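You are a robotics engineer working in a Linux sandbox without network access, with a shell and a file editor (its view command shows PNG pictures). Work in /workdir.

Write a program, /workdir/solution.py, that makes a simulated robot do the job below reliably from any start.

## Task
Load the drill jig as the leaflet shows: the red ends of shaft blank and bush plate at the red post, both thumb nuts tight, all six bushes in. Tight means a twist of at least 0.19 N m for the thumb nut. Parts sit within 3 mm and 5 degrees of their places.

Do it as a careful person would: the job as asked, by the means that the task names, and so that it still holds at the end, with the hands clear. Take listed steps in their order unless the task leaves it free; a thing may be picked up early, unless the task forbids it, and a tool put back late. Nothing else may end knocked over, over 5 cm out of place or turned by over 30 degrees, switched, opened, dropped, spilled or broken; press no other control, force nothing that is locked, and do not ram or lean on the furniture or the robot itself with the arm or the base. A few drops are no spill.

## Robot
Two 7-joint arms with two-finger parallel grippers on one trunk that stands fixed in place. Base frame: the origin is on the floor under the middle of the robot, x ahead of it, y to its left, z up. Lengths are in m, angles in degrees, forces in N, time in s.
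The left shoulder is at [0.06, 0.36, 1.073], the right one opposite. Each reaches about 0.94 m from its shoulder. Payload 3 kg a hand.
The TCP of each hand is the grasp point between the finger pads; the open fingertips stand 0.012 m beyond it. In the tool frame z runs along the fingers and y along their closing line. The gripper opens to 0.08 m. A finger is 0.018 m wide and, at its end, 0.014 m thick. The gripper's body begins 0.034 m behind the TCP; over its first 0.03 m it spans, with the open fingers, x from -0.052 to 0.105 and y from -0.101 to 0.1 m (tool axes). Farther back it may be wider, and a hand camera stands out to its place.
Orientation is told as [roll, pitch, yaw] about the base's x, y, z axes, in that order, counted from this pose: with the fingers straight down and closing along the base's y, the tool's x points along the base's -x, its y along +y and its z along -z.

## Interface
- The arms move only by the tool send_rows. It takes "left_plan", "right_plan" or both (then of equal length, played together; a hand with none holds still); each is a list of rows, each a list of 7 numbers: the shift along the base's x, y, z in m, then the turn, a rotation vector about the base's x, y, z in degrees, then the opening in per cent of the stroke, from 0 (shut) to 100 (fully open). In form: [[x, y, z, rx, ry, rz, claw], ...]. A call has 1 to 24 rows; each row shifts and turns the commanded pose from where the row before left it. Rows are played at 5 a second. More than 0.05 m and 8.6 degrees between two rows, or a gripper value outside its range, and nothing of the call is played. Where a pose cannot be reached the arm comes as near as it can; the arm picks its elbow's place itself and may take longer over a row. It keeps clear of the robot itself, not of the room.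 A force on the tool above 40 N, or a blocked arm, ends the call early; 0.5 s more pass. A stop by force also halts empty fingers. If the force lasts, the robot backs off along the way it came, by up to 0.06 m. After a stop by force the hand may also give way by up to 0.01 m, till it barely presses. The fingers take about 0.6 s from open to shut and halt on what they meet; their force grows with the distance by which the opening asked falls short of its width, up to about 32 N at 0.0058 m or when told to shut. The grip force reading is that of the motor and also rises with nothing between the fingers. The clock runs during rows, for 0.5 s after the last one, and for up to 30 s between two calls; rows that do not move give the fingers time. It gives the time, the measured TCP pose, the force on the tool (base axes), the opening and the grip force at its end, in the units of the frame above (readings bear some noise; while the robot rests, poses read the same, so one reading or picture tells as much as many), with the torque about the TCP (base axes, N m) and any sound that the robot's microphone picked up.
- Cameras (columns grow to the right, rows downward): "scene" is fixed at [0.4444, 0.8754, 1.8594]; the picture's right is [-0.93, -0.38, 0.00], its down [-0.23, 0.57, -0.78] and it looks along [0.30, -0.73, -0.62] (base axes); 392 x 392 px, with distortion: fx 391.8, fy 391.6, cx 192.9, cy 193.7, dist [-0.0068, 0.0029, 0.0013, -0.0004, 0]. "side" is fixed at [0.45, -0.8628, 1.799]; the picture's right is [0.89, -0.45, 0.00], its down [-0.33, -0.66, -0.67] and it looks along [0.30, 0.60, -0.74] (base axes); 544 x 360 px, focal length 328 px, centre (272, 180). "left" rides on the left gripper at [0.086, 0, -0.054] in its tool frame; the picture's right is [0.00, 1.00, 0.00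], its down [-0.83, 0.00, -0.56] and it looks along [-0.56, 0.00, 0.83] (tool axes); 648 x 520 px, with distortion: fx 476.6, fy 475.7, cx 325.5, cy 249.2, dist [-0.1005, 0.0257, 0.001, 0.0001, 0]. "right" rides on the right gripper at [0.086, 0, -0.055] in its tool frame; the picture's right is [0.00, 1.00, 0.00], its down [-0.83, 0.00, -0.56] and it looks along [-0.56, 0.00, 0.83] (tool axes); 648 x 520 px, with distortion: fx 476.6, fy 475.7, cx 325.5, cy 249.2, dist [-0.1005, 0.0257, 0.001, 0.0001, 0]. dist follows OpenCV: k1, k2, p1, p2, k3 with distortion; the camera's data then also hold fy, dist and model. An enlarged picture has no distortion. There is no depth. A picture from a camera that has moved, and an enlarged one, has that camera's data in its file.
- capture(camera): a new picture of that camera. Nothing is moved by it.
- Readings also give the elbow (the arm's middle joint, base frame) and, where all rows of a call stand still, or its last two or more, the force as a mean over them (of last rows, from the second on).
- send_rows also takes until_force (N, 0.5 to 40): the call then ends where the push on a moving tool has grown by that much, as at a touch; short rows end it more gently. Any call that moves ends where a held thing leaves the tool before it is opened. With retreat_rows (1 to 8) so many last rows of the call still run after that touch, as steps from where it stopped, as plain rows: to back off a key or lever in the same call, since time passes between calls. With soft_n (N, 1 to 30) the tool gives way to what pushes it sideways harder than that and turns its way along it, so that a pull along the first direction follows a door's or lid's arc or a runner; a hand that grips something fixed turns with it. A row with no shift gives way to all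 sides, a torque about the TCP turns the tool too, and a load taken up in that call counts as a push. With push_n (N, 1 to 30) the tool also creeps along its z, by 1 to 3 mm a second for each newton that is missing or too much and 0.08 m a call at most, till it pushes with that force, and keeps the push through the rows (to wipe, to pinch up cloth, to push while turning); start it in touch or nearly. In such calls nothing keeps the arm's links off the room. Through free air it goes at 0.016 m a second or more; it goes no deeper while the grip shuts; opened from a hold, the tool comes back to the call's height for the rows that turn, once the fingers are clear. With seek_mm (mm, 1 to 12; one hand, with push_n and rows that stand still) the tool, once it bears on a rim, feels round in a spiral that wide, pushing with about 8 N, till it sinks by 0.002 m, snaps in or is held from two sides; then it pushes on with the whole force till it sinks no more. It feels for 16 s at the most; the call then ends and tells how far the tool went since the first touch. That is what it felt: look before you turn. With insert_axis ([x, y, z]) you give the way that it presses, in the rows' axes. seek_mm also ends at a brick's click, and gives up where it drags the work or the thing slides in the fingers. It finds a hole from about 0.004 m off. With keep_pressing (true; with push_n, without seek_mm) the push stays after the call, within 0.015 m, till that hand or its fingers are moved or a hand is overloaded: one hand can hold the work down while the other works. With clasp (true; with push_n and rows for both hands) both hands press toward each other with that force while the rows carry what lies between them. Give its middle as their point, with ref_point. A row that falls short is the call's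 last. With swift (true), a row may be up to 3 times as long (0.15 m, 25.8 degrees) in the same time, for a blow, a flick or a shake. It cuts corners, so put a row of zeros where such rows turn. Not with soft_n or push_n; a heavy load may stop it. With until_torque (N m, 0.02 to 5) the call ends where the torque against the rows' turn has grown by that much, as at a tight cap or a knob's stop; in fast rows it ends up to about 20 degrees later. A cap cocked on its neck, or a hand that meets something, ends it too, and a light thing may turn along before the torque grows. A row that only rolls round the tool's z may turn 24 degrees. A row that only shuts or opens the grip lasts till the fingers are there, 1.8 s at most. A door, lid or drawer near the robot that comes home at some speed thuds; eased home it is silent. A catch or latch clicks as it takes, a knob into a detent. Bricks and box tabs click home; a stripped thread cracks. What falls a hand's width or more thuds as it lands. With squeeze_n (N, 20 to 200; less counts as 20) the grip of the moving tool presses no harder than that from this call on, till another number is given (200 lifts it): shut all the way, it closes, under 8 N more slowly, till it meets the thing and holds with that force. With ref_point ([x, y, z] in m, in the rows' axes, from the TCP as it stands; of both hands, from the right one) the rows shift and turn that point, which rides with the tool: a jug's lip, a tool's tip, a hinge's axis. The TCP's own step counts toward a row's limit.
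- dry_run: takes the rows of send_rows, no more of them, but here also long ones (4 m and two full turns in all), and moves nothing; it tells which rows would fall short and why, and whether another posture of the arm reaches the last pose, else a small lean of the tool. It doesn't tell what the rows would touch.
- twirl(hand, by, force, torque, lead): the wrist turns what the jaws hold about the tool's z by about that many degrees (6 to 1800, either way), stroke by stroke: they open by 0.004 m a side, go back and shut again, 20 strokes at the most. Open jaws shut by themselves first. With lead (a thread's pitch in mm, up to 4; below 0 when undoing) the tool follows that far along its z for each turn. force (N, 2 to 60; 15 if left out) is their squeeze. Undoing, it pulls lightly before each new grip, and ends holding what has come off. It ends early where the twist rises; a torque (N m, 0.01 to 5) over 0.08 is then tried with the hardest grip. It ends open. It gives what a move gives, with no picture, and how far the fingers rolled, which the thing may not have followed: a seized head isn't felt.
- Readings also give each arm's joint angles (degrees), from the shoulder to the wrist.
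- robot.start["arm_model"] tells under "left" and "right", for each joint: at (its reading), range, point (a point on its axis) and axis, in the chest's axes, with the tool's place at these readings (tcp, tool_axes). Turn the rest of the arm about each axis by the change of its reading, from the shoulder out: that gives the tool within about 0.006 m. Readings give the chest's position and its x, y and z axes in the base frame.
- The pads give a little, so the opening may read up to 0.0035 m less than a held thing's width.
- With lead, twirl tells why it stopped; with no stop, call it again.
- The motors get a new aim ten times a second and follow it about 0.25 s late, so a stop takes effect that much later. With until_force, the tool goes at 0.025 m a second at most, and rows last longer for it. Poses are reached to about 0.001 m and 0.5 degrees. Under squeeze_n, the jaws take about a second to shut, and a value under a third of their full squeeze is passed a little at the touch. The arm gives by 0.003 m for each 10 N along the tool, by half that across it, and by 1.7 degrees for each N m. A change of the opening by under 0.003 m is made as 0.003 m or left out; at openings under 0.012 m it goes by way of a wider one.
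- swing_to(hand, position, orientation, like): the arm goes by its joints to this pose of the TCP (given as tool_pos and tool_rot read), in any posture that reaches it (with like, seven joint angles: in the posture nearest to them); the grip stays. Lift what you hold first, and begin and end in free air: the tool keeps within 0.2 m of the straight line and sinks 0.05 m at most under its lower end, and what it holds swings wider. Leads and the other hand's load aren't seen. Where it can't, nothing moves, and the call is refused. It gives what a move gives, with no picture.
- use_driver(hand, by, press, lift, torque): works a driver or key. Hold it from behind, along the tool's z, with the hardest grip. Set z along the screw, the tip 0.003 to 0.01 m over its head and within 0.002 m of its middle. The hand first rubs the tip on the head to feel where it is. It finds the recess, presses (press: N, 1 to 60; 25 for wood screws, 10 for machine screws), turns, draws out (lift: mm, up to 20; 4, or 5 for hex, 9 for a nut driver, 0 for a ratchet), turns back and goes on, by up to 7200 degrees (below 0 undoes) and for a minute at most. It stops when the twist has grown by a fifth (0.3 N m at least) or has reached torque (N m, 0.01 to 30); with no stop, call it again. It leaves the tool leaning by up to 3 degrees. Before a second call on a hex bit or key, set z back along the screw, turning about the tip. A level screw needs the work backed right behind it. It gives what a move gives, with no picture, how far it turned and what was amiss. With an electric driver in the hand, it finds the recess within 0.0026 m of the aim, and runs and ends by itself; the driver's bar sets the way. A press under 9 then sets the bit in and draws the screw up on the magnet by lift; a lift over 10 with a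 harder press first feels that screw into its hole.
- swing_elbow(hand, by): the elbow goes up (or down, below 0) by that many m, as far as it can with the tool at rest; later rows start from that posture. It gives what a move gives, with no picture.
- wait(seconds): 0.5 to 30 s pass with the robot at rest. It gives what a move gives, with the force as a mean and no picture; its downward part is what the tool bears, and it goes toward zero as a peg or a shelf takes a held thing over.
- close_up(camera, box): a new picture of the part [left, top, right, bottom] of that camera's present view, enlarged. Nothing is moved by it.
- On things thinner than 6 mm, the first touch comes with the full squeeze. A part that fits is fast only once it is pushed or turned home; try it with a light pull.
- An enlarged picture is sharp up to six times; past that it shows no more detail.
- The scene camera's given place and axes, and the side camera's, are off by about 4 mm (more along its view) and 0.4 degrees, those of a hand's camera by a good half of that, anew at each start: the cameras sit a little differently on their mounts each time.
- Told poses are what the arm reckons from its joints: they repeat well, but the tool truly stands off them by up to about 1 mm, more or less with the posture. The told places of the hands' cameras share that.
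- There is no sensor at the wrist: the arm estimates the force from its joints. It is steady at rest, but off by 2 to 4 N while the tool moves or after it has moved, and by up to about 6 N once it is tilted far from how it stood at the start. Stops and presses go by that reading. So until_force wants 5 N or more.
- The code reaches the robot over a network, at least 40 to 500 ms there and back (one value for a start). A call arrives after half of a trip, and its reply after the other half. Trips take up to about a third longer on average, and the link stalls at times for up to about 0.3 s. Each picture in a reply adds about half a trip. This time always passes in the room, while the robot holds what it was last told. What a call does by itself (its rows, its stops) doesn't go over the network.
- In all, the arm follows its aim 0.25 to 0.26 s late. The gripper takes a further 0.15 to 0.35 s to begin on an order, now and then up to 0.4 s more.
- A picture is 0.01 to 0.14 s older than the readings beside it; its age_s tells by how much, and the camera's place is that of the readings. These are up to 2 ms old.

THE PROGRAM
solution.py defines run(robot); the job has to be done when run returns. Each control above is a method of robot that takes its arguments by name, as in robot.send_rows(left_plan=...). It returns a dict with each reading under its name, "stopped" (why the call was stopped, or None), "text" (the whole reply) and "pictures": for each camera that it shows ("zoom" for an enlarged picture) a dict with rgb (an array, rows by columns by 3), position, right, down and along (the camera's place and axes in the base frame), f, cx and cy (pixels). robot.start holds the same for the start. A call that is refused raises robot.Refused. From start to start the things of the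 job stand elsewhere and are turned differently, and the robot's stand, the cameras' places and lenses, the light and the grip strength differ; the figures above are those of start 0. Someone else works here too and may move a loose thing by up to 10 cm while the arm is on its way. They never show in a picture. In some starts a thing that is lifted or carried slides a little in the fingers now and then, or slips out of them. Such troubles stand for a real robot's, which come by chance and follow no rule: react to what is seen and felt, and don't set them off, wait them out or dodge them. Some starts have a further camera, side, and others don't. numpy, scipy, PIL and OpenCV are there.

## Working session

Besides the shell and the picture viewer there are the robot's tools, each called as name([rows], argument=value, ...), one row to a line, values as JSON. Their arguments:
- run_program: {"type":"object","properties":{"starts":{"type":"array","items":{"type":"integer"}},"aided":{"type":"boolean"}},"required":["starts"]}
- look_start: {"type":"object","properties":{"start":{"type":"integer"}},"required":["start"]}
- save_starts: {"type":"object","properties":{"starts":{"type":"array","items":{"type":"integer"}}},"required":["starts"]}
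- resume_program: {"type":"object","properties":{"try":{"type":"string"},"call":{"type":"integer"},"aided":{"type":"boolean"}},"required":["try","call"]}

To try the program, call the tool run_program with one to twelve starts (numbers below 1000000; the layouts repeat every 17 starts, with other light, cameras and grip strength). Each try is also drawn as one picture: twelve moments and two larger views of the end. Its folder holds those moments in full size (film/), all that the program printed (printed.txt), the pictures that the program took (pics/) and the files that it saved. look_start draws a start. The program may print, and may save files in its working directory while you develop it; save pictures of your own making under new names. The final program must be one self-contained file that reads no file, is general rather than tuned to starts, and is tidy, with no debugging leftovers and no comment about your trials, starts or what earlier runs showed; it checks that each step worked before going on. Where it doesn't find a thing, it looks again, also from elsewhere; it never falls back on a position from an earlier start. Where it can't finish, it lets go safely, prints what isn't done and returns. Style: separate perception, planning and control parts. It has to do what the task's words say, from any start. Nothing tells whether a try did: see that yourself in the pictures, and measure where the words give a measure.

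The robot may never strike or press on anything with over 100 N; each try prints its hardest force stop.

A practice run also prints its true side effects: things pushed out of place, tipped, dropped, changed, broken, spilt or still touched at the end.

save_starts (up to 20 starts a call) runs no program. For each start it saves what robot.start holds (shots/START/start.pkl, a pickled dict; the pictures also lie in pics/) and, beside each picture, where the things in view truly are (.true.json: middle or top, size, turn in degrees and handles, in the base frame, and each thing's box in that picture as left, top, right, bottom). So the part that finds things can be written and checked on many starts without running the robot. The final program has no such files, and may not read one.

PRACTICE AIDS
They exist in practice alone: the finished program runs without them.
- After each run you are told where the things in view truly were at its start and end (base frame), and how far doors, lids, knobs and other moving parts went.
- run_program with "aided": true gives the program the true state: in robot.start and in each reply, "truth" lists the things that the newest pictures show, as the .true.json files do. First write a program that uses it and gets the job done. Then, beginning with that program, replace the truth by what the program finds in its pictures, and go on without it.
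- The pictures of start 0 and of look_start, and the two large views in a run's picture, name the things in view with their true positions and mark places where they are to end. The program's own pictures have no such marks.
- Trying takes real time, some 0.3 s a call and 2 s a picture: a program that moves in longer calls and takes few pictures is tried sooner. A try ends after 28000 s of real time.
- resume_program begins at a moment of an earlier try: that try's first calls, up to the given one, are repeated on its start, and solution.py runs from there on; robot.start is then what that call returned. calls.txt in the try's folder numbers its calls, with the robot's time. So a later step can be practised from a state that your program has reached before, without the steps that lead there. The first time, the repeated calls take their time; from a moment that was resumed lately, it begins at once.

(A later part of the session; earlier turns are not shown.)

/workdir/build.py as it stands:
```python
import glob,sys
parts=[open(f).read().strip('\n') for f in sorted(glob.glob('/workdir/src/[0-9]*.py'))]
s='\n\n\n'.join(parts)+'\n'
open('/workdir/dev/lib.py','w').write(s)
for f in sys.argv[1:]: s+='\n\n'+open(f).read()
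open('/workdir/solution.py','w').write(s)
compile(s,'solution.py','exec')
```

```bash
cd /workdir && cat src/30_survey.py && cat dev/t71.py dev/frompics.py
```

```text
# ======================================================================================
# Perception: plans of the bench, and finding things in them
# ======================================================================================

CELL = 2 * MM
TALLEST = 76 * MM
SURE_BY, LEAST_SUPPORT, LEAST_HELD_SUPPORT = 0.2, 0.5, 0.35


class Grid:
    """Square cells over a part of the bench."""

    def __init__(self, low, high, cell=CELL):
        self.low, self.cell = np.array(low[:2], float), cell
        self.shape = tuple(np.round((np.array(high[:2]) - self.low) / cell).astype(int) + 1)
        self.places = self.low + cell * np.stack(np.indices(self.shape), axis=-1)

    def at_height(self, z):
        return np.dstack([self.places, np.full(self.shape, z)]).astype(np.float32)

    def cells_of(self, points):
        """An index of the cells under these points; those outside count to the rim."""
        cells = np.clip(np.rint((points[..., :2] - self.low) / self.cell), 0, np.array(self.shape) - 1)
        return cells[..., 0].astype(int), cells[..., 1].astype(int)


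def grown(heights, margin):
    """The heights with each thing made wider by the margin."""
    reach = round(margin / CELL)
    offsets = np.indices((2 * reach + 1,) * 2) - reach
    return cv2.dilate(heights, (np.hypot(*offsets) < reach + 0.5).astype(np.uint8))


def colours_at(views, points):
    """The colour classes at these points as a mean over the views, and how many views show each."""
    total = sum(sample(view.colours, view.project(points)).astype(np.float32) for view in views) / 255
    return total[..., :-1] / np.maximum(total[..., -1:], 0.5), total[..., -1]


def bench_level(views, grid, levels):
    """The bench's height: the views agree best on the outlines of things about a centimetre over it."""
    def blur(z):
        colours, count = colours_at(views, grid.at_height(z + 10 * MM))
        bench = colours[count > 1.9, BENCH]
        return (bench * (1 - bench)).mean() if len(bench) > 1000 else 1.0
    return min(levels, key=blur)


def carve_heights(views, grid, bench_z):
    """How high things may stand on each cell, and which cells are on the bench.

    Space through which the views see bare bench is empty; the rest is taken for solid.
    """
    heights = np.zeros(grid.shape, np.float32)
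    for height in np.arange(0, TALLEST, 3 * MM):
        colours, count = colours_at(views, grid.at_height(bench_z + height))
        empty = colours[..., BENCH] * count > np.clip(0.25 * count, 0.6, 1.5)
        if height == 0:
            bare = empty
        standing = heights > height - 2 * MM if height > VEE_HEIGHT else True
        heights[~empty & standing] = height + 1.5 * MM
    front, right = (np.argmax(share > 0.6 * share.max()) + 3 for share in (bare.mean(axis=1), bare.mean(axis=0)))
    area = np.zeros(grid.shape, bool)
    area[front:, right:] = True
    near_rim = ~ndimage.binary_erosion(area, iterations=15, border_value=1)
    return heights * (area & ~(near_rim & bare)), area


def patch(x0, x1, y0, y1):
    return block((x0 * MM, y0 * MM, 0), (x1 * MM, y1 * MM, 0))


def ring(inner, outer):
    return disc(outer * MM, inner * MM)


def surround(x, y, near, far):
    """A band round a rectangle of these half sizes (mm)."""
    points = patch(-x - far, x + far, -y - far, y + far)
    return points[np.any(np.abs(points[:, :2]) > np.array([x + near, y + near]) * MM, axis=1)]


# What each kind looks like from above: heights at which to look, the step in yaw, the least
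# score that counts, and a list of weight, colour class and region.
PATTERNS = {
    JIG: ((16,), 2, 0.6, [(0.35, PLAIN, patch(-145, 105, -25, 25)), (0.35, RED, patch(114, 143, -25, -13)),
                          (0.3, BENCH, surround(155, 33, 5, 12))]),
    PLATE: ((12,), 1.5, 0.5, [(0.4, BLUE, patch(-147, 90, -14, 14)), (0.3, RED, patch(94, 114, -14, 14)),
                              (0.3, BENCH, surround(149, 16, 3, 8))]),
    SHAFT: ((19, 5), 1.5, 0.6, [(0.3, PLAIN, patch(-123, 92, -3, 3)), (0.4, RED, patch(97, 123, -2, 2)),
                                (0.3, BENCH, surround(15, 4, 3, 8) + 110 * MM * X)]),
    RACK: ((15,), 3, 0.6, [(0.6, DARK, patch(-50, 50, -32, 32)), (0.4, BENCH, surround(52, 34, 4, 10))]),
    STAND: ((20,), 3, 0.7, [(0.3, DARK, ring(0, 9)), (0.3, BRIGHT, ring(13, 17)),
                            (0.2, BRIGHT, patch(-15, 15, -105, 105)), (0.2, BENCH, patch(-32, -24, -110, 110)),
                            (-0.3, BENCH, patch(20, 60, -105, 105))]),
    VEE: ((30,), 15, 0.6, [(0.6, DARK, patch(-13, 13, -16, 16)), (0.4, BENCH, surround(15, 18, 8, 14))]),
    NUT: ((14,), 360, 0.35, [(0.8, BRASS, ring(0, 11)), (0.3, BRIGHT, ring(6, 11)), (-0.8, BRASS, ring(17, 21)),
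                             (0.2, BENCH, ring(17, 21))]),
    BUSH: ((20, 25, 12), 360, 0.25, [(1, BRIGHT, ring(0, 7)), (-1, BRIGHT, ring(12, 15)),
                                     (-1, BRASS, ring(0, 15))]),
}


def match_pattern(kind, views, grid, bench_z, most):
    """The likeliest places of a kind of thing, best first, each as a pose on the bench and a score."""
    heights, yaw_step, least, regions = PATTERNS[kind]
    half = math.ceil(max(np.linalg.norm(points, axis=1).max() for *_, points in regions) / grid.cell)
    stencil = Grid(-half * grid.cell * np.ones(2), half * grid.cell * np.ones(2), grid.cell)
    best, best_yaw = np.zeros(grid.shape), np.zeros(grid.shape)
    for height in heights:
        colours, _ = colours_at(views, grid.at_height(bench_z + height * MM))
        for yaw in np.arange(0, 360 / min(len(kind.spins), 2), yaw_step):
            score = 0
            for weight, colour, points in regions:
                kernel = np.zeros(stencil.shape, np.float32)
                np.add.at(kernel, stencil.cells_of(points @ turn(Z, yaw).T), weight / len(points))
                score += cv2.filter2D(colours[..., colour], -1, kernel, borderType=cv2.BORDER_CONSTANT)
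            best_yaw[score > best] = yaw
            best = np.maximum(best, score)
    found = []
    while len(found) < most and best.max() > least:
        cell = np.unravel_index(best.argmax(), grid.shape)
        found.append((Pose([*grid.places[cell], bench_z], turn(Z, best_yaw[cell])), best.max()))
        best[np.linalg.norm(grid.places - grid.places[cell], axis=2) < max(0.7 * half * grid.cell, 14 * MM)] = 0
    return found


@dataclass
class Looks:
    """How a kind of part is told from other things, whichever way it lies.

    It is spotted by its mark, a blob of that colour and radius round a point in its own axes.
    A fit counts if it has the least share of the right colours and the least support.
    """
    colour: int
    mark_colour: int
    mark: np.ndarray
    radius: float
    least_share: float
    least_support: float


LOOKS = {
    VEE: Looks(DARK, DARK, VEE.middle, 11 * MM, 0.5, 0.65),
    NUT: Looks(BRASS, BRASS, NUT.middle, 6 * MM, 0.25, 0.6),
    BUSH: Looks(PLAIN, BRIGHT, BUSH.middle, 5 * MM, 0.4, 0.63),
    SHAFT: Looks(PLAIN, RED, 110 * MM * X, 4 * MM, 0.3, 0.42),
    PLATE: Looks(BLUE, RED, PLATE.middle + 104 * MM * X, 6 * MM, 0.3, 0.45),
}


def few_points(kind, count=80):
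    return np.random.default_rng(0).choice(kind.skin, count)


def colour_share(kind, poses, views):
    """For each of a stack of poses, how much of the thing the views would show in its own colours.

    A long thing also has to show its red mark, unless that is on the underside.
    """
    looks, points = LOOKS[kind], few_points(kind)
    colours, _ = colours_at(views, poses.each(points - np.clip(points - kind.middle, -1 * MM, 1 * MM)))
    if kind in SMALL_KINDS:
        return colours[..., looks.colour].mean(axis=1)
    marked, up = abs(points[:, 0] - looks.mark[0]) < 12 * MM, poses.rot[:, 2, 2]
    body, mark = colours[:, ~marked].mean(axis=1), colours[:, marked].mean(axis=1)
    shown = mark[:, looks.mark_colour] * (up > -0.5) + mark[:, looks.colour] * (up < 0.5)
    return body[:, looks.colour] * shown


def mark_spots(kind, views, grid, bench_z, floors, ceilings, most=24):
    """The places between floors and ceilings where the views agree best on a blob like the kind's mark.

    A view that shows bare bench there speaks against it more than one that shows something else, which may hide it.
    """
    looks, heights, layers = LOOKS[kind], np.arange(2, 90, 3) * MM, []
    for height in heights:
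        colours, _ = colours_at(views, grid.at_height(bench_z + height))
        layers.append(2 * colours[..., looks.mark_colour] / (1 + colours[..., looks.mark_colour] + colours[..., BENCH]))
    space, size = np.dstack(layers), looks.radius / np.array([grid.cell, grid.cell, 3 * MM])
    free = (floors[..., None] < heights) & (heights < ceilings[..., None])
    around = ndimage.gaussian_filter(space, 2 * size)
    score = ndimage.gaussian_filter(space * free, 0.6 * size, mode="constant") - around
    peaks = np.argwhere((score == ndimage.maximum_filter(score, 7)) & (score > 0.12) & free)
    peaks = sorted(peaks, key=lambda peak: -score[tuple(peak)])[:most]
    return [np.array([*grid.places[i, j], bench_z + heights[k]]) for i, j, k in peaks]


@dataclass(eq=False)
class Thing:
    """support is the share of its edges that the views of it confirm; nan if they show too little to tell."""
    kind: Kind
    pose: Pose
    support: float = math.nan
    seated: bool = False

    @property
    def middle(self):
        return self.pose(self.kind.middle)

    @property
    def mark(self):
        return self.pose(LOOKS[self.kind].mark)

    @property
    def upright(self):
        return self.pose.rot[2, 2] > 0.98


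def support_of(thing):
    return thing.support


def is_sure(thing):
    return thing.support > LOOKS[thing.kind].least_support + SURE_BY


def level_axes(pose):
    """Upright axes with the pose's heading."""
    return turn(Z, heading(pose.axis(0)))


def fit_thing(kind, views, pose, reaches_mm=COARSE_MM, slack=(5, 5, 1, 0, 0, 10), hidden=None):
    """The thing at the pose near this one that suits the views best."""
    body = Body(kind.edges, pose, slack, level_axes(pose), kind.middle, hidden)
    fit_bodies(views, [body], reaches_mm)
    return Thing(kind, body.pose, body.support if body.seen >= 12 else math.nan)


def share_in_sight(thing, views, hidden):
    """How much of what the views could show of a thing's edges isn't hidden by others."""
    bodies = [Body(thing.kind.edges, thing.pose, np.zeros(6), hidden=test) for test in (hidden, None)]
    in_sight, in_view = (sum(len(body.edges_in(view)[0]) for view in views) for body in bodies)
    return in_sight / max(in_view, 1)


def fit_held(kind, view, hold):
    """A held thing's pose in the tool's axes, if it is near this one; it may have slid or swivelled on the pads."""
    tool, fits = view.tool, []
    slack = 1, 0.3, 1.5, 0.3, 3, 0.3
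    for drop, swivel in ((0, 0), (3, 0), (0, 7), (0, -7), (3, 7), (3, -7), (6, 0)):
        start = (tool @ Pose(0 * Z, turn(Y, swivel)) @ hold).shifted(-drop * MM * Z)
        body = Body(kind.edges, start, slack, tool.rot, hold.local(6 * MM * Z))
        fit_bodies([view], [body], FINE_MM)
        fits.append((body.support - 0.1 * bool(fits), tool.inverse() @ body.pose))
        if fits[0][0] > 0.8:
            break
    support, pose = max(fits, key=lambda fit: fit[0])
    return pose if support > LEAST_HELD_SUPPORT else None


def resting_poses(kind, rest, place):
    """The poses, one for each distinct heading, of a thing that rests like this on that place."""
    rot, height = rest
    if kind.spins is ANY_SPIN and abs(rot[2, 2]) > 0.99:
        yaws = [0]
    else:
        yaws = range(0, 180 if abs(rot[2, 2]) > 0.99 else 360, 30)
    rots = [turn(Z, yaw) @ rot for yaw in yaws]
    return [Pose(place + height * Z - rot @ kind.middle, rot) for rot in rots]
from frompics import *
S=sys.argv[1]; P=bycall(Pics('/workdir/runs/035_start'+S)); a,b=int(sys.argv[2]),int(sys.argv[3])
bench=first(P,6,39); seat(bench,(VEE,SHAFT)); bench.things=[t for t in bench.things if t.kind is not PLATE]
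views=P.views(a,b); print(len(views)); t0=time.time(); bench.remap(views); print('remap %.0f'%(time.time()-t0))
cs=list(bench.candidates(PLATE,views)); print([ths(c) for c in cs[:6]],'%.0f'%(time.time()-t0))
t=bench.recognise([c for c in cs if is_sure(c)][0],views); print(ths(t))
import cProfile,pstats
pr=cProfile.Profile(); pr.enable()
for c in [c for c in cs if not is_sure(c)][:8:3]:
    t0=time.time(); r=bench.recognise(c,views); print(c.mark*1000,ths(r),'%.0f'%(time.time()-t0))
pr.disable(); pstats.Stats(pr).sort_stats('cumtime').print_stats(10)
bench.add(t); pl=Planner(bench,REACH,t); t0=time.time(); tr=pl.next_move(STEPS[2],STEPS[2].seats); print(tr,'%.0fs'%(time.time()-t0))
show(bench,t,'/tmp/h%s.png'%S); save(bench,'b%s.pkl'%S)
import sys,json,glob,time,pickle
import lib
from lib import *
np.set_printoptions(precision=1,suppress=True,linewidth=170)
class Pics:
    def __init__(s,d):
        s.d=d; s.files=sorted((f for f in glob.glob(d+'/pics/*.png') if '/000_' not in f),key=lambda f:int(f.split('/')[-1].split('_')[0]))
        s.nums=[int(f.split('/')[-1].split('_')[0]) for f in s.files]
        p=s.pic(s.nums[0]); cam=Pose(p['position'],Camera.axes(p)); s.told=Pose([0.086,0,-0.055],FINGERS_DOWN.T@cam.rot)
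        s.camera=Camera(p,cam@s.told.inverse())
    def pic(s,n):
        f=s.files[s.nums.index(n)]; p=json.load(open(f[:-3]+'json')); p['rgb']=cv2.imread(f)[:,:,::-1].copy(); return p
    def view(s,n,gap=0.08):
        p=s.pic(n); return View(p,s.camera,(Pose(p['position'],Camera.axes(p))@s.told.inverse()).pos,gap)
    def views(s,a,b): return [s.view(n) for n in s.nums if a<=n<=b]
def ths(t): return 'None' if t is None else f'{t.kind.name} {t.middle*1000} {Rotation.from_matrix(t.pose.rot).as_euler("ZYX",degrees=True)} s{t.support:.2f}'
def first(P,a=7,b=39):
    grid = Grid((0.3, -0.7), (1.0, 0.2), 3 * MM)
    rough=match_pattern(JIG,[P.view(P.nums[1])],grid,BENCH_HEIGHT,1)[0][0]
    views=P.views(a,b); bench=locate_jig(views,rough); bench.remap(views)
    for kind in (SHAFT,PLATE):
        for c in bench.candidates(kind,views):
            t0=time.time(); t=bench.recognise(c,views); print(ths(t),'%.0fs'%(time.time()-t0))
            if t: bench.add(t); break
    bench.surveys=1
    return bench
def seat(bench,kinds):
    bench.things=[t for t in bench.things if t.kind not in kinds]
    for st in STEPS:
        if st.kind in kinds: bench.things+=[Thing(st.kind,bench.jig.pose@s,seated=True) for s in st.seats]
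REACH=Reach(np.array([0.06,-0.36,1.073]))
def bycall(P):
    calls=[int(l.split()[0]) for l in open(P.d+'/calls.txt') if l.split()[-1] in('capture','close_up')]
    assert len(calls)==len(P.nums),(len(calls),len(P.nums)); P.nums=calls; return P
def show(bench,t,name):
    h=bench.heights(without=t); img=cv2.applyColorMap(np.clip(h/0.076*255,0,255).astype(np.uint8),cv2.COLORMAP_JET); o=bench.outline([t],0); img[o&~ndimage.binary_erosion(o)]=255
    cv2.imwrite(name,cv2.resize(img[::-1,::-1],None,fx=2,fy=2,interpolation=cv2.INTER_NEAREST))
def save(bench,name):
    pickle.dump(dict(jig=(bench.jig.pose.pos,bench.jig.pose.rot),z=bench.z,clutter=bench.clutter,area=bench.area,things=[(t.kind.name,t.pose.pos,t.pose.rot,t.seated) for t in bench.things if t is not bench.jig]),open(name,'wb'))
def load(name):
    d=pickle.load(open(name,'rb')); K={k.name:k for k in (JIG,RACK,PLATE,SHAFT,VEE,NUT,BUSH,CRADLE,STAND)}
    b=Bench(Thing(JIG,Pose(*d['jig']),seated=True),d['z']); b.clutter,b.area,b.surveys=d['clutter'],d['area'],1
    b.things+=[Thing(K[n],Pose(p,r),seated=s) for n,p,r,s in d['things']]; return b
```

```bash
cd /workdir && cat src/60_arm.py src/70_hand.py && cat dev/dbg.py
```

```text
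# ======================================================================================
# Control: the arm
# ======================================================================================

BENCH_HEIGHT = 0.8
FREE_HEIGHT = BENCH_HEIGHT + 0.28
ROW_TIME, MOST_ROWS, BRISK_TURN = 0.2, 24, 24
LIGHT_SQUEEZE, FULL_SQUEEZE = 20, 200
STILL = [0.0] * 6


class Arm:
    """One arm: its last readings, the pose it was last told, and straight moves from there."""

    def __init__(self, robot, side):
        self.robot, self.side, self.model = robot, side, robot.start["arm_model"][side]
        self.take_over(robot.start)
        self.opening = min(self.gap, STROKE)
        self.reach = Reach(np.add(robot.start["chest position"], self.model["point"][0]))

    def read(self, reply):
        rot = Rotation.from_euler("xyz", reply[self.side + "_tool_rot"], degrees=True).as_matrix()
        self.pose = Pose(reply[self.side + "_tool_pos"], rot @ FINGERS_DOWN)
        self.gap, self.grip_force = reply[self.side + "_finger_gap"], reply[self.side + "_finger_force"]
        self.joints = np.array(reply[self.side + "_joint angles"])
        self.stopped = reply["stopped"]

    def take_over(self, reply):
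        """After a call that moved the arm by itself, go on from where it now stands."""
        self.read(reply)
        self.aim = self.pose

    def is_at(self, goal, within=1.5 * MM, degrees=0.8):
        return norm(self.pose.pos - goal.pos) < within and angle_apart(self.pose, goal) < degrees

    def rows_to(self, goals, speed, turn_speed):
        """Rows through the goal poses, easing in and out of each leg."""
        rows, at = [], self.aim
        for goal in goals:
            start, swing = at, norm(self.reach.angles(goal) - self.reach.angles(at))
            places = [pose.pos for pose in self.reach.between(start, goal, np.linspace(0, 1, 21))]
            length = 20 * np.linalg.norm(np.diff(places, axis=0), axis=1).max()
            count = max(1, math.ceil(max(length / speed, swing / turn_speed) / ROW_TIME))
            pace = np.ones(count) if count < 2 else np.array([0.3, 0.7] + [1] * (count - 2) + [0.7, 0.3])
            for to in self.reach.between(start, goal, np.cumsum(pace) / pace.sum()):
                rows.append([*(to.pos - at.pos), *turn_vector(to.rot @ at.rot.T)])
                at = to
        return rows

    def play(self, rows, **options):
        """Play rows; False if the robot ended them early."""
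        claw = float(np.clip(100 * self.opening / STROKE, 0, 100))
        for part in np.array_split(np.array(rows, float), math.ceil(len(rows) / MOST_ROWS)):
            options[self.side + "_plan"] = [[*row, claw] for row in part.tolist()]
            self.read(self.robot.send_rows(**options))
            if self.stopped:
                self.aim = self.pose
                return False
        return True

    def move(self, *goals, speed=0.2, turn_speed=38.0, **options):
        """Go through the goal poses; False if stopped on the way."""
        done = self.play(self.rows_to(goals, speed, turn_speed) + [STILL], **options)
        self.aim = goals[-1] if done and self.is_at(goals[-1]) else self.pose
        return done

    def settle_at(self, goal, within=0.4 * MM, degrees=0.25, tries=4):
        """Go to a goal close by, and work off what the joints' friction leaves."""
        if not self.is_at(goal) and not self.move(goal, speed=0.05):
            return False
        for _ in range(tries):
            if self.is_at(goal, within, degrees):
                break
            shift, spin = goal.pos - self.pose.pos, turn_vector(goal.rot @ self.pose.rot.T)
            gain = 1.0 if norm(shift) > 1.5 * MM else 0.7
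            if not self.play([[*(gain * shift), *(gain * spin)], STILL]):
                return False
        self.aim = goal
        return True

    def set_gap(self, gap):
        self.opening = gap
        self.play([STILL] * 3)

    def limit_squeeze(self, newtons):
        self.play([STILL] * 3, squeeze_n=newtons)

    def feel_down(self, goal, force, speed=0.02):
        """Go to a goal below; False if something was met before."""
        return self.move(goal, speed=speed, until_force=force)

    def seek_hole(self, push):
        self.play([STILL] * 3, push_n=push, seek_mm=4, insert_axis=[0, 0, -1])
        self.aim = self.pose

    def wipe(self, shift, push):
        """Go slowly sideways, pressing down all the while."""
        self.play([STILL] * 5 + [[*(shift / 16), 0, 0, 0]] * 16 + [STILL] * 2, push_n=push)
        self.aim = self.pose

    def twist(self, degrees):
        """Turn briskly about the vertical, with the hardest grip."""
        self.opening, rows = 0.0, math.ceil(abs(degrees) / BRISK_TURN)
        self.limit_squeeze(FULL_SQUEEZE)
        self.play([[0, 0, 0, 0, 0, degrees / rows]] * rows, swift=True)
        self.aim = self.pose

    def twirl(self, degrees, torque, lead):
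        """Screw on what the fingers stand round. Gives how far they rolled till it took that torque, or None."""
        reply = self.robot.twirl(hand=self.side, by=degrees, force=40, torque=torque, lead=lead / MM)
        self.take_over(reply)
        self.opening = self.gap
        self.unwind()
        return abs(reply["fingers rolled"]) if "torque asked" in reply["text"] else None

    def unwind(self):
        """Turn the last joint back from the ends of its range."""
        low, high = self.model["range"][-1]
        back = np.clip(self.joints[-1], low + 40, high - 40) - self.joints[-1]
        if back:
            self.play([[0, 0, 0, *(back / 6 * self.pose.axis(2))]] * 6 + [STILL])
            self.aim = self.pose

    def rise_clear(self):
        return self.move(self.aim.shifted(max(FREE_HEIGHT - self.aim.pos[2], 0) * Z))

    def start_afresh(self):
        """Go up, and back to the posture that the arm began in."""
        position, orientation, joints = (list(self.robot.start[f"{self.side}_{name}"])
                                         for name in ("tool_pos", "tool_rot", "joint angles"))
        with suppress(self.robot.Refused):
            if self.rise_clear():
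                self.take_over(self.robot.swing_to(hand=self.side, position=position, orientation=orientation,
                                                   like=joints))

    def raise_elbow(self):
        """Bring the elbow back over the wrist if it has drifted aside."""
        if abs(self.joints[2]) > 30:
            with suppress(self.robot.Refused):
                self.read(self.robot.swing_elbow(hand=self.side, by=0.2))
        if abs(self.joints[2]) > 70:
            self.start_afresh()
# ======================================================================================
# Control: the working hand
# ======================================================================================

HOVER = 45 * MM
TOUCH_FORCE = 8.0
# The torque asked of a nut: well over "tight", but no more than the pads pass on for each newton of grip.
NUT_TORQUES, TORQUE_PER_GRIP = (0.2, 0.3), 0.0085
# A nut is tightened in strokes of so many degrees: a single one with an ample grip, more with a weaker one.
NUT_STROKE, AMPLE_GRIP = 96, 66.0


class Setback(Exception):
    """An attempt has failed; the job may try again."""


@dataclass(eq=False)
class Load:
    """What the hand holds: the thing, its pose in the tool's axes, and the opening that it gave."""
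    thing: Thing
    transfer: Transfer
    hold: Pose
    gap: float


class Hand:
    """The right hand: it goes about among the things on the bench, looks at them, takes and sets them."""

    def __init__(self, robot):
        self.robot, self.arm = robot, Arm(robot, "right")
        self.camera = Camera(robot.capture(camera="right")["pictures"]["right"], self.arm.pose)
        self.bench, self.load = None, None

    def planner(self, thing=None):
        return Planner(self.bench, self.arm.reach, thing)

    # ---- going about and looking

    def look(self, points=None):
        """A view from where the hand stands, enlarged round the points if there are any."""
        if points is None:
            picture = self.robot.capture(camera="right")["pictures"]["right"]
        else:
            box = self.camera.box_round(self.arm.pose, points)
            picture = self.robot.close_up(camera="right", box=box)["pictures"]["zoom"]
        return View(picture, self.camera, self.arm.pose.pos, self.arm.gap)

    def look_round(self, kind, pose, room=12 * MM):
        """A view of a thing that should be about here."""
        size = kind.size + room
        return self.look(pose(kind.middle) + size * np.vstack([np.eye(3), -np.eye(3)]) if size < 0.1 else None)

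    def skin(self):
        """Points on the hand and its load, in the tool's axes."""
        skins = [HAND_BODY, finger_skin(self.arm.gap), finger_skin(self.arm.opening)]
        if self.load:
            skins.append(self.load.hold(self.load.thing.kind.skin[::5]))
        return np.vstack(skins)

    def height_to_travel(self, goal):
        if self.bench is None:
            return 0.0
        path = self.arm.reach.between(self.arm.aim, goal, np.linspace(0, 1, 50))
        return self.planner(self.load and self.load.thing).safe_height(path, self.skin())

    def travel(self, goal):
        """Go to a pose in free air, up and over whatever stands between."""
        arm = self.arm
        for tries in range(4):
            height = self.height_to_travel(goal)
            legs = [pose.shifted((height - pose.pos[2]) * Z) for pose in (arm.aim, goal) if pose.pos[2] < height]
            if arm.aim.pos[2] < height <= goal.pos[2] or goal.pos[2] >= height:
                legs = legs[:1]
            arrived = arm.move(*legs, goal, speed=0.12 if self.load else 0.2)
            self.check_load()
            if not arrived:
                raise Setback("the hand met something on its way")
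            if arm.is_at(goal):
                return
            if tries == 0 and not arm.is_at(goal, 10 * MM, 5):
                arm.start_afresh()
        raise Setback("the arm can't reach there")

    def go_to_see(self, point, yaw, tilt, distance):
        """Bring the camera to bear on a point; False if that can't be done."""
        poses = self.arm.reach.poses_to_see(self.camera, point, yaw, tilt, distance)
        planner, skin = self.bench and self.planner(), self.skin()
        pose = next((pose for pose in poses if planner is None or planner.is_in_free_air(pose, skin)), None)
        try:
            if pose:
                self.travel(pose)
        except Setback:
            return False
        return bool(pose)

    def rise(self, height=HOVER):
        self.arm.move(self.arm.aim.shifted(height * Z), speed=0.06)
        self.check_load()

    def views_of(self, kind, pose):
        """Close views of a thing, from above and aslant."""
        if kind in SMALL_KINDS:
            spots = [(kind.middle, 34), (kind.middle, 0)]
        else:
            spots = [(kind.middle + 0.08 * X, 25), (kind.middle - 0.08 * X, 5)]
        return [self.look_round(kind, pose, 16 * MM)
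                for point, tilt in spots if self.go_to_see(pose(point), 0, tilt, 0.2)]

    # ---- taking

    def find_again(self, thing, transfer):
        """Hover over a thing and measure it from there. Gives its pose and the views of it."""
        kind, hidden = thing.kind, self.bench.hidden_by_others(thing)
        hover = transfer.pick.shifted(HOVER * transfer.way_up)
        self.travel(hover)
        for look in (lambda: [self.look_round(kind, transfer.source)], lambda: self.views_of(kind, transfer.source)):
            views = look()
            seen = fit_thing(kind, views, transfer.source, slack=(3, 3, 0.4, 0, 0, 4), hidden=hidden)
            if seen.support > LEAST_SUPPORT:
                break
        else:
            raise Setback(f"the {kind.name} is no longer there")
        thing.pose = seen.pose
        shift = seen.middle - transfer.source(kind.middle)
        if norm(shift[:2]) > 3 * MM or angle_apart(seen.pose, transfer.source) > 6:
            raise Setback(f"the {kind.name} has shifted")
        if not self.arm.is_at(hover):
            self.travel(hover)
        return views

    def take(self, thing, transfer):
        """Grip a thing as planned, and lift it."""
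        arm, kind, grip = self.arm, thing.kind, transfer.grip
        arm.opening = grip.gap(transfer.room)
        views = self.find_again(thing, transfer)
        pick = thing.pose @ grip.tool
        near = pick.shifted(24 * MM * transfer.way_up)
        if arm.feel_down(near, TOUCH_FORCE) and arm.settle_at(near):
            arm.feel_down(pick, TOUCH_FORCE)
        if arm.pose.pos[2] > pick.pos[2] + 1.5 * MM:
            raise Setback(f"the hand met something over the {kind.name}")
        views.append(self.look_round(kind, thing.pose))
        seen = fit_thing(kind, views, thing.pose, FINE_MM, (1.5, 1.5, 1, 0, 0, 2), self.bench.hidden_by_others(thing))
        arm.set_gap(0.0)
        if not grip.least_gap < arm.gap < grip.width + 2.5 * MM:
            arm.set_gap(grip.gap(transfer.room))
            raise Setback(f"the fingers didn't close on the {kind.name}")
        self.load = Load(thing, transfer, between_pads(arm.pose.inverse() @ seen.pose, grip, kind), arm.gap)
        self.rise(30 * MM)

    def check_load(self):
        load = self.load
        if load and self.arm.gap < load.transfer.grip.least_gap:
            load.thing.pose, self.load = self.arm.pose @ load.hold, None
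            raise Setback(f"the {load.thing.kind.name} slipped out of the fingers")

    def check_hold(self, view):
        """Correct the load's pose in the hand by what the view shows."""
        load = self.load
        hold = fit_held(load.thing.kind, view, load.hold)
        if hold is None:
            raise Setback(f"the {load.thing.kind.name} has slid too far in the fingers")
        load.hold = hold

    # ---- setting down

    def let_go(self):
        load, self.load = self.load, None
        load.thing.pose = self.arm.pose @ load.hold
        self.arm.set_gap(load.transfer.grip.gap(ROOM_TO_LET_GO))

    def set_down(self, target):
        """Stand the load on the bench and leave it."""
        thing, goal = self.load.thing, target @ self.load.hold.inverse()
        self.travel(goal.shifted(20 * MM * Z))
        self.arm.feel_down(goal.shifted(-0.5 * MM * Z), 6.0, 0.012)
        self.check_load()
        self.let_go()
        thing.pose = target
        self.rise()

    def turn_over(self, turnover):
        """Raise the held plate till it hangs from a light grip, and lay it down on its other face."""
        arm, plate = self.arm, self.load.thing
        arm.limit_squeeze(LIGHT_SQUEEZE)
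        try:
            for pose in turnover.path:
                arm.move(pose, speed=0.08)
                self.check_load()
            arm.feel_down(turnover.last.shifted(-5 * MM * Z), 6.0, 0.012)
        finally:
            arm.limit_squeeze(FULL_SQUEEZE)
        self.let_go()
        plate.pose = turnover.target
        self.rise()

    def slide(self, slide):
        """Draw the plate aside with the fingertips."""
        arm = self.arm
        arm.opening = 0.0
        self.travel(slide.pick.shifted(20 * MM * Z))
        if arm.feel_down(slide.pick.shifted(-6 * MM * Z), 6.0):
            raise Setback("the fingertips didn't meet the bush plate")
        arm.wipe(32 * MM * slide.way, 12)
        self.rise()

    def insert(self, step):
        """Bring the load into its seat, and keep hold of it. Gives the seat's pose as seen from there."""
        arm, load = self.arm, self.load
        target, short = load.transfer.target, load.transfer.short
        near_enough = min(3 * MM, (step.entry - short) / 2)
        for _ in range(3):
            over = (target @ load.hold.inverse()).shifted((step.entry + 15 * MM) * Z)
            if arm.is_at(over, 20 * MM, 10):
                arm.move(over, speed=0.05)
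            else:
                self.travel(over)
            self.check_load()
            view = self.look()
            self.check_hold(view)
            seen_target = self.bench.correction(view) @ target
            goal = (seen_target @ load.hold.inverse()).shifted(short * Z)
            if self.planner(load.thing).touches(goal, load.gap):
                raise Setback(f"the {step.kind.name} can't go in as it is held")
            arm.settle_at(goal.shifted((step.entry - short + 3 * MM) * Z))
            self.check_load()
            arm.feel_down(goal.shifted(-1.5 * MM * Z), min(step.push, 12), 0.01)
            if arm.pose.pos[2] > goal.pos[2] + 1.5 * MM:
                self.check_load()
                arm.seek_hole(step.push)
            self.check_load()
            if arm.pose.pos[2] < goal.pos[2] + near_enough:
                return seen_target
            self.rise(max(over.pos[2] - arm.pose.pos[2], 0))
        raise Setback(f"the {step.kind.name} doesn't go in")

    def screw_down(self, seat):
        """Run the held nut down its stud and tighten it; leaves the fingers open round it.

        Where the wrist feels the nut stop, the hardest grip twists it on.
        The nut counts as tight once it then takes the full torque without turning.
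        """
        arm, load, self.load = self.arm, self.load, None
        load.thing.pose, open_gap, twisted = seat, load.transfer.grip.gap(5 * MM), False
        strength = arm.grip_force
        torque = float(np.clip(TORQUE_PER_GRIP * strength, *NUT_TORQUES))
        for _ in range(12):
            rolled = arm.twirl(1500, torque, THREAD_PITCH)
            tight = twisted and rolled is not None and rolled < 45
            if tight or arm.gap < NUT_RADIUS * 2:
                break
            if rolled is not None:
                self.tighten(seat, open_gap, 2 if twisted else math.ceil((AMPLE_GRIP / strength) ** 2))
                twisted = True
            self.stand_round(seat, arm.reach.angles(arm.pose)[0], 6 * MM)
        arm.set_gap(open_gap)
        return tight

    def tighten(self, seat, open_gap, strokes):
        """Twist a nut that is down, each time till the fingers slip on it."""
        for _ in range(strokes):
            self.stand_round(seat, self.arm.reach.middle_yaw(self.arm.pose) + NUT_STROKE / 2, 3.5 * MM)
            self.arm.twist(-NUT_STROKE)
            self.arm.set_gap(open_gap)

    def stand_round(self, seat, yaw, clearance):
        """Centre the open fingers on a stud, with their tips that far over the nut's seat."""
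        self.arm.settle_at(Pose(seat.pos + (clearance + FINGER_REACH) * Z, hand_rot(yaw)), 0.5 * MM, 0.4)


import pickle, time, traceback, functools
np.set_printoptions(precision=1, suppress=True, linewidth=170)
class Rec:
    def __init__(s, robot, save=True):
        s._r = robot; s.Refused = robot.Refused; s.start = robot.start; s.n = 0; s.npic = 0; s.t = 0; s.truth = {}; s.last = robot.start
        s._f = open('rec.pkl', 'wb') if save else None
        s.out = open('trace.txt', 'w') if save else None
        s._dump('start', {}, robot.start)
    def _dump(s, name, kw, d):
        e = dict(d)
        if e.get('pictures'): e['pictures'] = {k: {a: b for a, b in p.items() if a != 'rgb'} for k, p in e['pictures'].items()}
        if s._f: pickle.dump((name, kw, e), s._f); s._f.flush()
        if d.get('truth'): s.now = d['truth']
        if 't' in d: s.t = d['t']; s.last = d
    def __getattr__(s, name):
        f = getattr(s._r, name)
        def g(**kw):
            s.n += 1
            d = f(**kw); s._dump(name, kw, d)
            if d.get('pictures'): s.npic += 1
            if name in ('twirl',) or d.get('stopped') or kw.get('seek_mm') or 'sound' in d.get('text', '').lower() or 'heard' in d.get('text', '').lower():
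                lines = [l for l in d['text'].split('\n') if l and not l.startswith(('left_', 'right_', 't:', 'chest', 'right joints', 'truth'))]
                say(name, {k: v for k, v in kw.items() if 'plan' not in k}, ' | '.join(lines).replace('the commanded pose now lies on the row\'s line, as far along as the tool got','').replace('the commanded pose is now the measured one','').replace('the force on the tool changed by as much as was asked','FORCE').replace('(right hand)','')[:200], 'z %.1f' % (d['right_tool_pos'][2] * 1000) if 'right_tool_pos' in d else '')
            return d
        return g
R = None
import builtins
def say(*a): builtins.print(f'[{R.n} p{R.npic} {R.t:.0f}s]', *a, flush=True, file=R.out)
def print(*a): say('##', *a); builtins.print(f'[{R.n}]', *a)
def ps(p): return f'{p.pos*1000} {Rotation.from_matrix(p.rot).as_euler("ZYX", degrees=True)}'
import warnings; warnings.filterwarnings('ignore', message='Gimbal')
def ts(p): return f'{p.pos*1000} {hand_angles(p.rot)}'
def vs_truth(th):
    c = [t for t in getattr(R, 'now', []) if t['name'] == th.kind.name and 'centre' in t]
    if not c: return ''
    t = min(c, key=lambda t: norm(t['centre'] - th.middle))
    return f'err {(th.middle - t["centre"])*1000} tilt {t["tilt"]} yaw {t["yaw"]}'
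def th_s(th): return 'None' if th is None else f'{th.kind.name} {th.middle*1000} up {th.pose.rot[2,2]:.2f} s{th.support:.2f} {vs_truth(th)}'
def tr_s(t):
    if t is None: return 'NONE'
    return 'c%.1f g%.1f sw%.0f firm %d seat %s room%.0f sh%.0f pick %s place %s tool %s' % (t.cost, t.grip.cost,t.grip.sweep*1000,  t.grip.firm, t.seat and round(t.seat.pos[0]*1000), t.room*1000, t.short*1000, np.round(hand_angles(t.pick.rot)), np.round(hand_angles((t.target@t.grip.tool).rot)), np.round(t.grip.tool.pos*1000, 1)[::2])
def trace(owner, name, after):
    f = owner[name] if isinstance(owner, dict) else getattr(owner, name)
    def g(*a, **k):
        t0 = time.process_time(); r = f(*a, **k); dt = time.process_time() - t0
        try:
            m = after(r, *a, **k)
            if m: say(name, m, f'({dt:.0f}s)' if dt > 3 else '')
        except Exception: traceback.print_exc()
        return r
    if isinstance(owner, dict): owner[name] = g
    else: setattr(owner, name, g)
G = globals()
trace(G, 'locate_jig', lambda r, views, rough: r and ps(r.jig.pose) + f' mount {(views[0].camera.mount.pos-views[0].camera.told.pos)*1000}')
trace(Bench, 'recognise', lambda r, s, th, views: f'{th.kind.name} guess {th.mark*1000} -> {th_s(r)}' + (f' col {colour_share(r.kind, r.pose[None], views)[0]:.2f}' if r else ' ' + vs_truth(th)))
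trace(Bench, 'remap', lambda r, s, views: f'{len(views)} views')
trace(Bench, 'correction', lambda r, s, *a: f'{(r(s.jig.pose.pos)-s.jig.pose.pos)*1000} yaw {heading(r.axis(0)):.2f}')
_ft = fit_thing
def fit_thing(kind, views, pose, *a, **k):
    r = _ft(kind, views, pose, *a, **k)
    if tuple(k.get('slack', ())) == (3, 3, 0.4, 0, 0, 4): say('again', len(views), th_s(r))
    return r
_co = Job.carry_out
def co(s, step, thing, t): say('PLAN', th_s(thing) + ' :: ' + tr_s(t)); return _co(s, step, thing, t)
Job.carry_out = co
trace(Hand, 'take', lambda r, s, *a: f'gap {s.load.gap*1000:.1f} hold {ps(s.load.hold)} joints {s.arm.joints}')
trace(G, 'fit_held', lambda r, kind, view, hold: r and f'{kind.name} moved {(r(kind.middle)-hold(kind.middle))*1000} {turn_vector(r.rot@hold.rot.T)} {vs_truth(Thing(kind, view.tool@r))}' or 'none')
trace(Hand, 'insert', lambda r, s, *a: f'off goal {((s.arm.pose@s.load.hold).pos-r.pos)*1000} F {np.array(R.last["right_contact_force"])}')
trace(Hand, 'set_down', lambda r, s, target: ps(target))
trace(Hand, 'screw_down', lambda r, *a: str(r))
trace(Arm, 'twist', lambda r, s, *a, **k: f'{a} z {s.pose.pos[2]*1000:.1f} gap {s.gap*1000:.1f}')
trace(G, 'is_seated', lambda r, th, views, seat, *a: f'{r} {vs_truth(Thing(th.kind, seat))}')
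_la = Job.look_for
def la(s, kind, views):
    if R.out:
        b = s.bench; c = s.hand.camera
        pickle.dump(dict(jig=(b.jig.pose.pos, b.jig.pose.rot), z=b.z, clutter=b.clutter, area=b.area, things=[(t.kind.name, t.pose.pos, t.pose.rot, t.seated) for t in b.things if t is not b.jig], mount=(c.mount.pos, c.mount.rot)), open(f'st_{R.n}.pkl', 'wb')) if b.surveys else None
    return _la(s, kind, views)
Job.look_for = la
def run(robot, save=True):
    global R, JOB
    R = Rec(robot, save)
    try:
        JOB = Job(R); JOB.run()
    except Exception:
        if not save: raise
        say(traceback.format_exc()); builtins.print('CRASH', traceback.format_exc()[-300:])
    say('end, cpu %.0f' % time.process_time())
```

```bash
cd /workdir && python3 build.py && cd dev && time python3 t71.py 71 213 242 2>&1 | cut -c1-200 | head -60
```

```text
shaft blank [ 523.  -281.1  819.5] [90.  0.  0.] s0.55 32s
bush plate [ 575.9 -278.8  806.4] [-87.8   0.    0. ] s0.95 0s
13
remap 3
['bush plate [790.9  62.8 806.5] [-90.   0.   0.] snan', 'bush plate [ 591.3 -282.1  806.3] [-87.3   0.  180. ] s0.93', 'bush plate [ 596.9 -395.2  806.5] [-87.   0.   0.] snan', 'bush plate [ 752.9 -
bush plate [ 591.3 -282.1  806.3] [ -87.3    0.  -180. ] s0.93
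[790.9 -41.2 806.5] None 19
[795.7  -9.5 806.5] None 18
[ 828.9 -333.2  868.5] None 18
         35247017 function calls (35247008 primitive calls) in 55.880 seconds

   Ordered by: cumulative time
   List reduced from 251 to 10 due to restriction <10>

   ncalls  tottime  percall  cumtime  percall filename:lineno(function)
        3    0.000    0.000   55.879   18.626 /workdir/dev/lib.py:1027(recognise)
        3    0.016    0.005   51.772   17.257 /workdir/dev/lib.py:1015(tumbled_fits)
       24    0.002    0.000   50.662    2.111 /workdir/dev/lib.py:999(fits_of)
      261    0.003    0.000   50.181    0.192 /workdir/dev/lib.py:815(fit_thing)
      261    1.016    0.004   50.161    0.192 /workdir/dev/lib.py:549(fit_bodies)
    23582    0.522    0.000   35.269    0.001 /workdir/dev/lib.py:534(edges_in)
    23582    0.274    0.000   15.811    0.001 /workdir/dev/lib.py:202(plate_edges)
    13774    2.537    0.000   11.670    0.001 /workdir/dev/lib.py:483(match_edges)
   188656    2.005    0.000   10.984    0.000 /workdir/dev/lib.py:147(circle)
    23530    4.837    0.000    9.813    0.000 /workdir/dev/lib.py:919(hidden)


Transfer(grip=Grip(tool=<lib.Pose object at 0x7f56458e8530>, width=0.032, cost=1.0, sweep=0.0, firm=True), source=<lib.Pose object at 0x7f564588bcb0>, target=<lib.Pose object at 0x7f5645888a10>, seat=
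real	2m15.835s
user	2m16.863s
sys	0m0.879s
```

```bash
cd /workdir && ls runs | tail -20; cat runs/035_start74/printed.txt | head -20; cat runs/035_start78/printed.txt | head; head -5 runs/035_start74/calls.txt; grep -n -i "stop\|force" runs/035_start74/calls.txt | head; ls runs/035_start74
```

```text
033_start68
034_start51
034_start59
034_start60
034_start65
034_start68
034_start72
035_start69
035_start70
035_start71
035_start73
035_start74
035_start75
035_start76
035_start77
035_start78
035_start79
036_start73
037_start73
038_start73
Setback: the thumb nut is no longer there.
The jig is loaded.
The jig is loaded.
1 0.1 s capture
2 3.8 s send_rows
3 6.1 s send_rows
4 6.3 s capture
5 11.0 s send_rows
calls.txt
film
film.png
pics
printed.txt
solution.py
```

```bash
cd /workdir && grep -h "recognise bush plate" runs/*/trace.txt | grep -v None | sed -e 's/.*-> //' | awk '{for(i=1;i<=NF;i++) if($i ~ /^s0/) s=$i; for(i=1;i<=NF;i++) if($i=="up") u=$(i+1); print s,u}' | sort | uniq -c | head -40; echo; grep -h "recognise shaft" runs/*/trace.txt | grep -v None | sed -e 's/.*-> //' | awk '{for(i=1;i<=NF;i++) if($i ~ /^s0/) s=$i; print s}' | sort | uniq -c | tr '\n' ' '; ls dev
```

```text
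      1 s0.53 1.00
      2 s0.57 1.00
      1 s0.58 1.00
      1 s0.60 1.00
      1 s0.61 1.00
      2 s0.62 1.00
      1 s0.65 1.00
      2 s0.66 1.00
      1 s0.67 1.00
      3 s0.70 1.00
      1 s0.72 1.00
      2 s0.73 1.00
      2 s0.74 1.00
      1 s0.75 1.00
      2 s0.76 1.00
      2 s0.77 1.00
      1 s0.78 1.00
      2 s0.79 1.00
      4 s0.80 1.00
      3 s0.81 1.00
      3 s0.82 1.00
     10 s0.83 1.00
      1 s0.84 1.00
      2 s0.85 1.00
      2 s0.86 1.00
      3 s0.87 1.00
      1 s0.88 1.00
      5 s0.89 1.00
      5 s0.90 1.00
      3 s0.91 1.00
      3 s0.92 1.00
      3 s0.93 1.00
      4 s0.95 1.00
      1 s0.96 1.00
      1 s0.97 1.00
      8 s0.98 1.00

      1 s0.44       2 s0.45       2 s0.47       2 s0.48       2 s0.49       4 s0.51       1 s0.53       3 s0.54       2 s0.55       3 s0.56       1 s0.57       5 s0.58       2 s0.59       2 s0.60       3 s0.62       6 s0.63       3 s0.64       4 s0.65       8 s0.66       7 s0.67       4 s0.68       4 s0.69       7 s0.70       3 s0.71       1 s0.72       1 s0.73       1 s0.75 a.txt
alldrops.txt
b.txt
b71.pkl
b73.pkl
bench17.pkl
bench18.pkl
bench19.pkl
bench20.pkl
bench21.pkl
bench22.pkl
bench23.pkl
bench24.pkl
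bench25.pkl
bench26.pkl
bench27.pkl
bench28.pkl
bench29.pkl
bench30.pkl
bench31.pkl
bench32.pkl
bench33.pkl
cal.pkl
calls.py
cases
data.py
dbg.py
drop.py
drops.py
e1.py
e1.txt
e2.txt
ed.py
ev.py
exp1.py
exp2.py
exp3.py
exp4.py
exp5.py
exp6.py
exp_base.py
frompics.py
g1.txt
g2.txt
geo.py
grab.py
hm.py
jumps.py
lib.py
lib0.py
lint.py
m1.py
m2.py
m3.pkl
m3.py
m4.py
m5.py
m6.py
mem.py
mont.py
nut.py
ov.py
ov0.png
ov1.png
ov2.png
ov2.py
ov3.png
p1.py
p2.py
p3.py
p4.py
p5.py
plain_v25.py
plain_v26.py
pp.py
q.py
q2.py
q3.py
rc.pkl
rc.py
replay.py
smoke.py
sol_dbg_keep.py
st.py
st_19_4_164.pkl
st_19_4_214.pkl
st_20_11_122.pkl
st_20_13_128.pkl
st_20_13_213.pkl
st_20_3_319.pkl
st_20_3_336.pkl
st_20_4_140.pkl
state.py
sup.py
t.png
t1.png
t2.png
t30.py
t31.py
t32.py
t33.py
t34.py
t35.py
t36.py
t37.py
t38.py
t39.py
t40.py
t41.py
t42.py
t43.py
t45.py
t71.py
tq_head.py
tr.py
tr.sh
tumble.py
util.py
v1.py
v10.py
v11.py
v12.py
v13.py
v14.py
v15.py
v2.py
v3.py
v4.py
v5.py
v6.py
v7.py
v8.py
v9.py
x1.py
```

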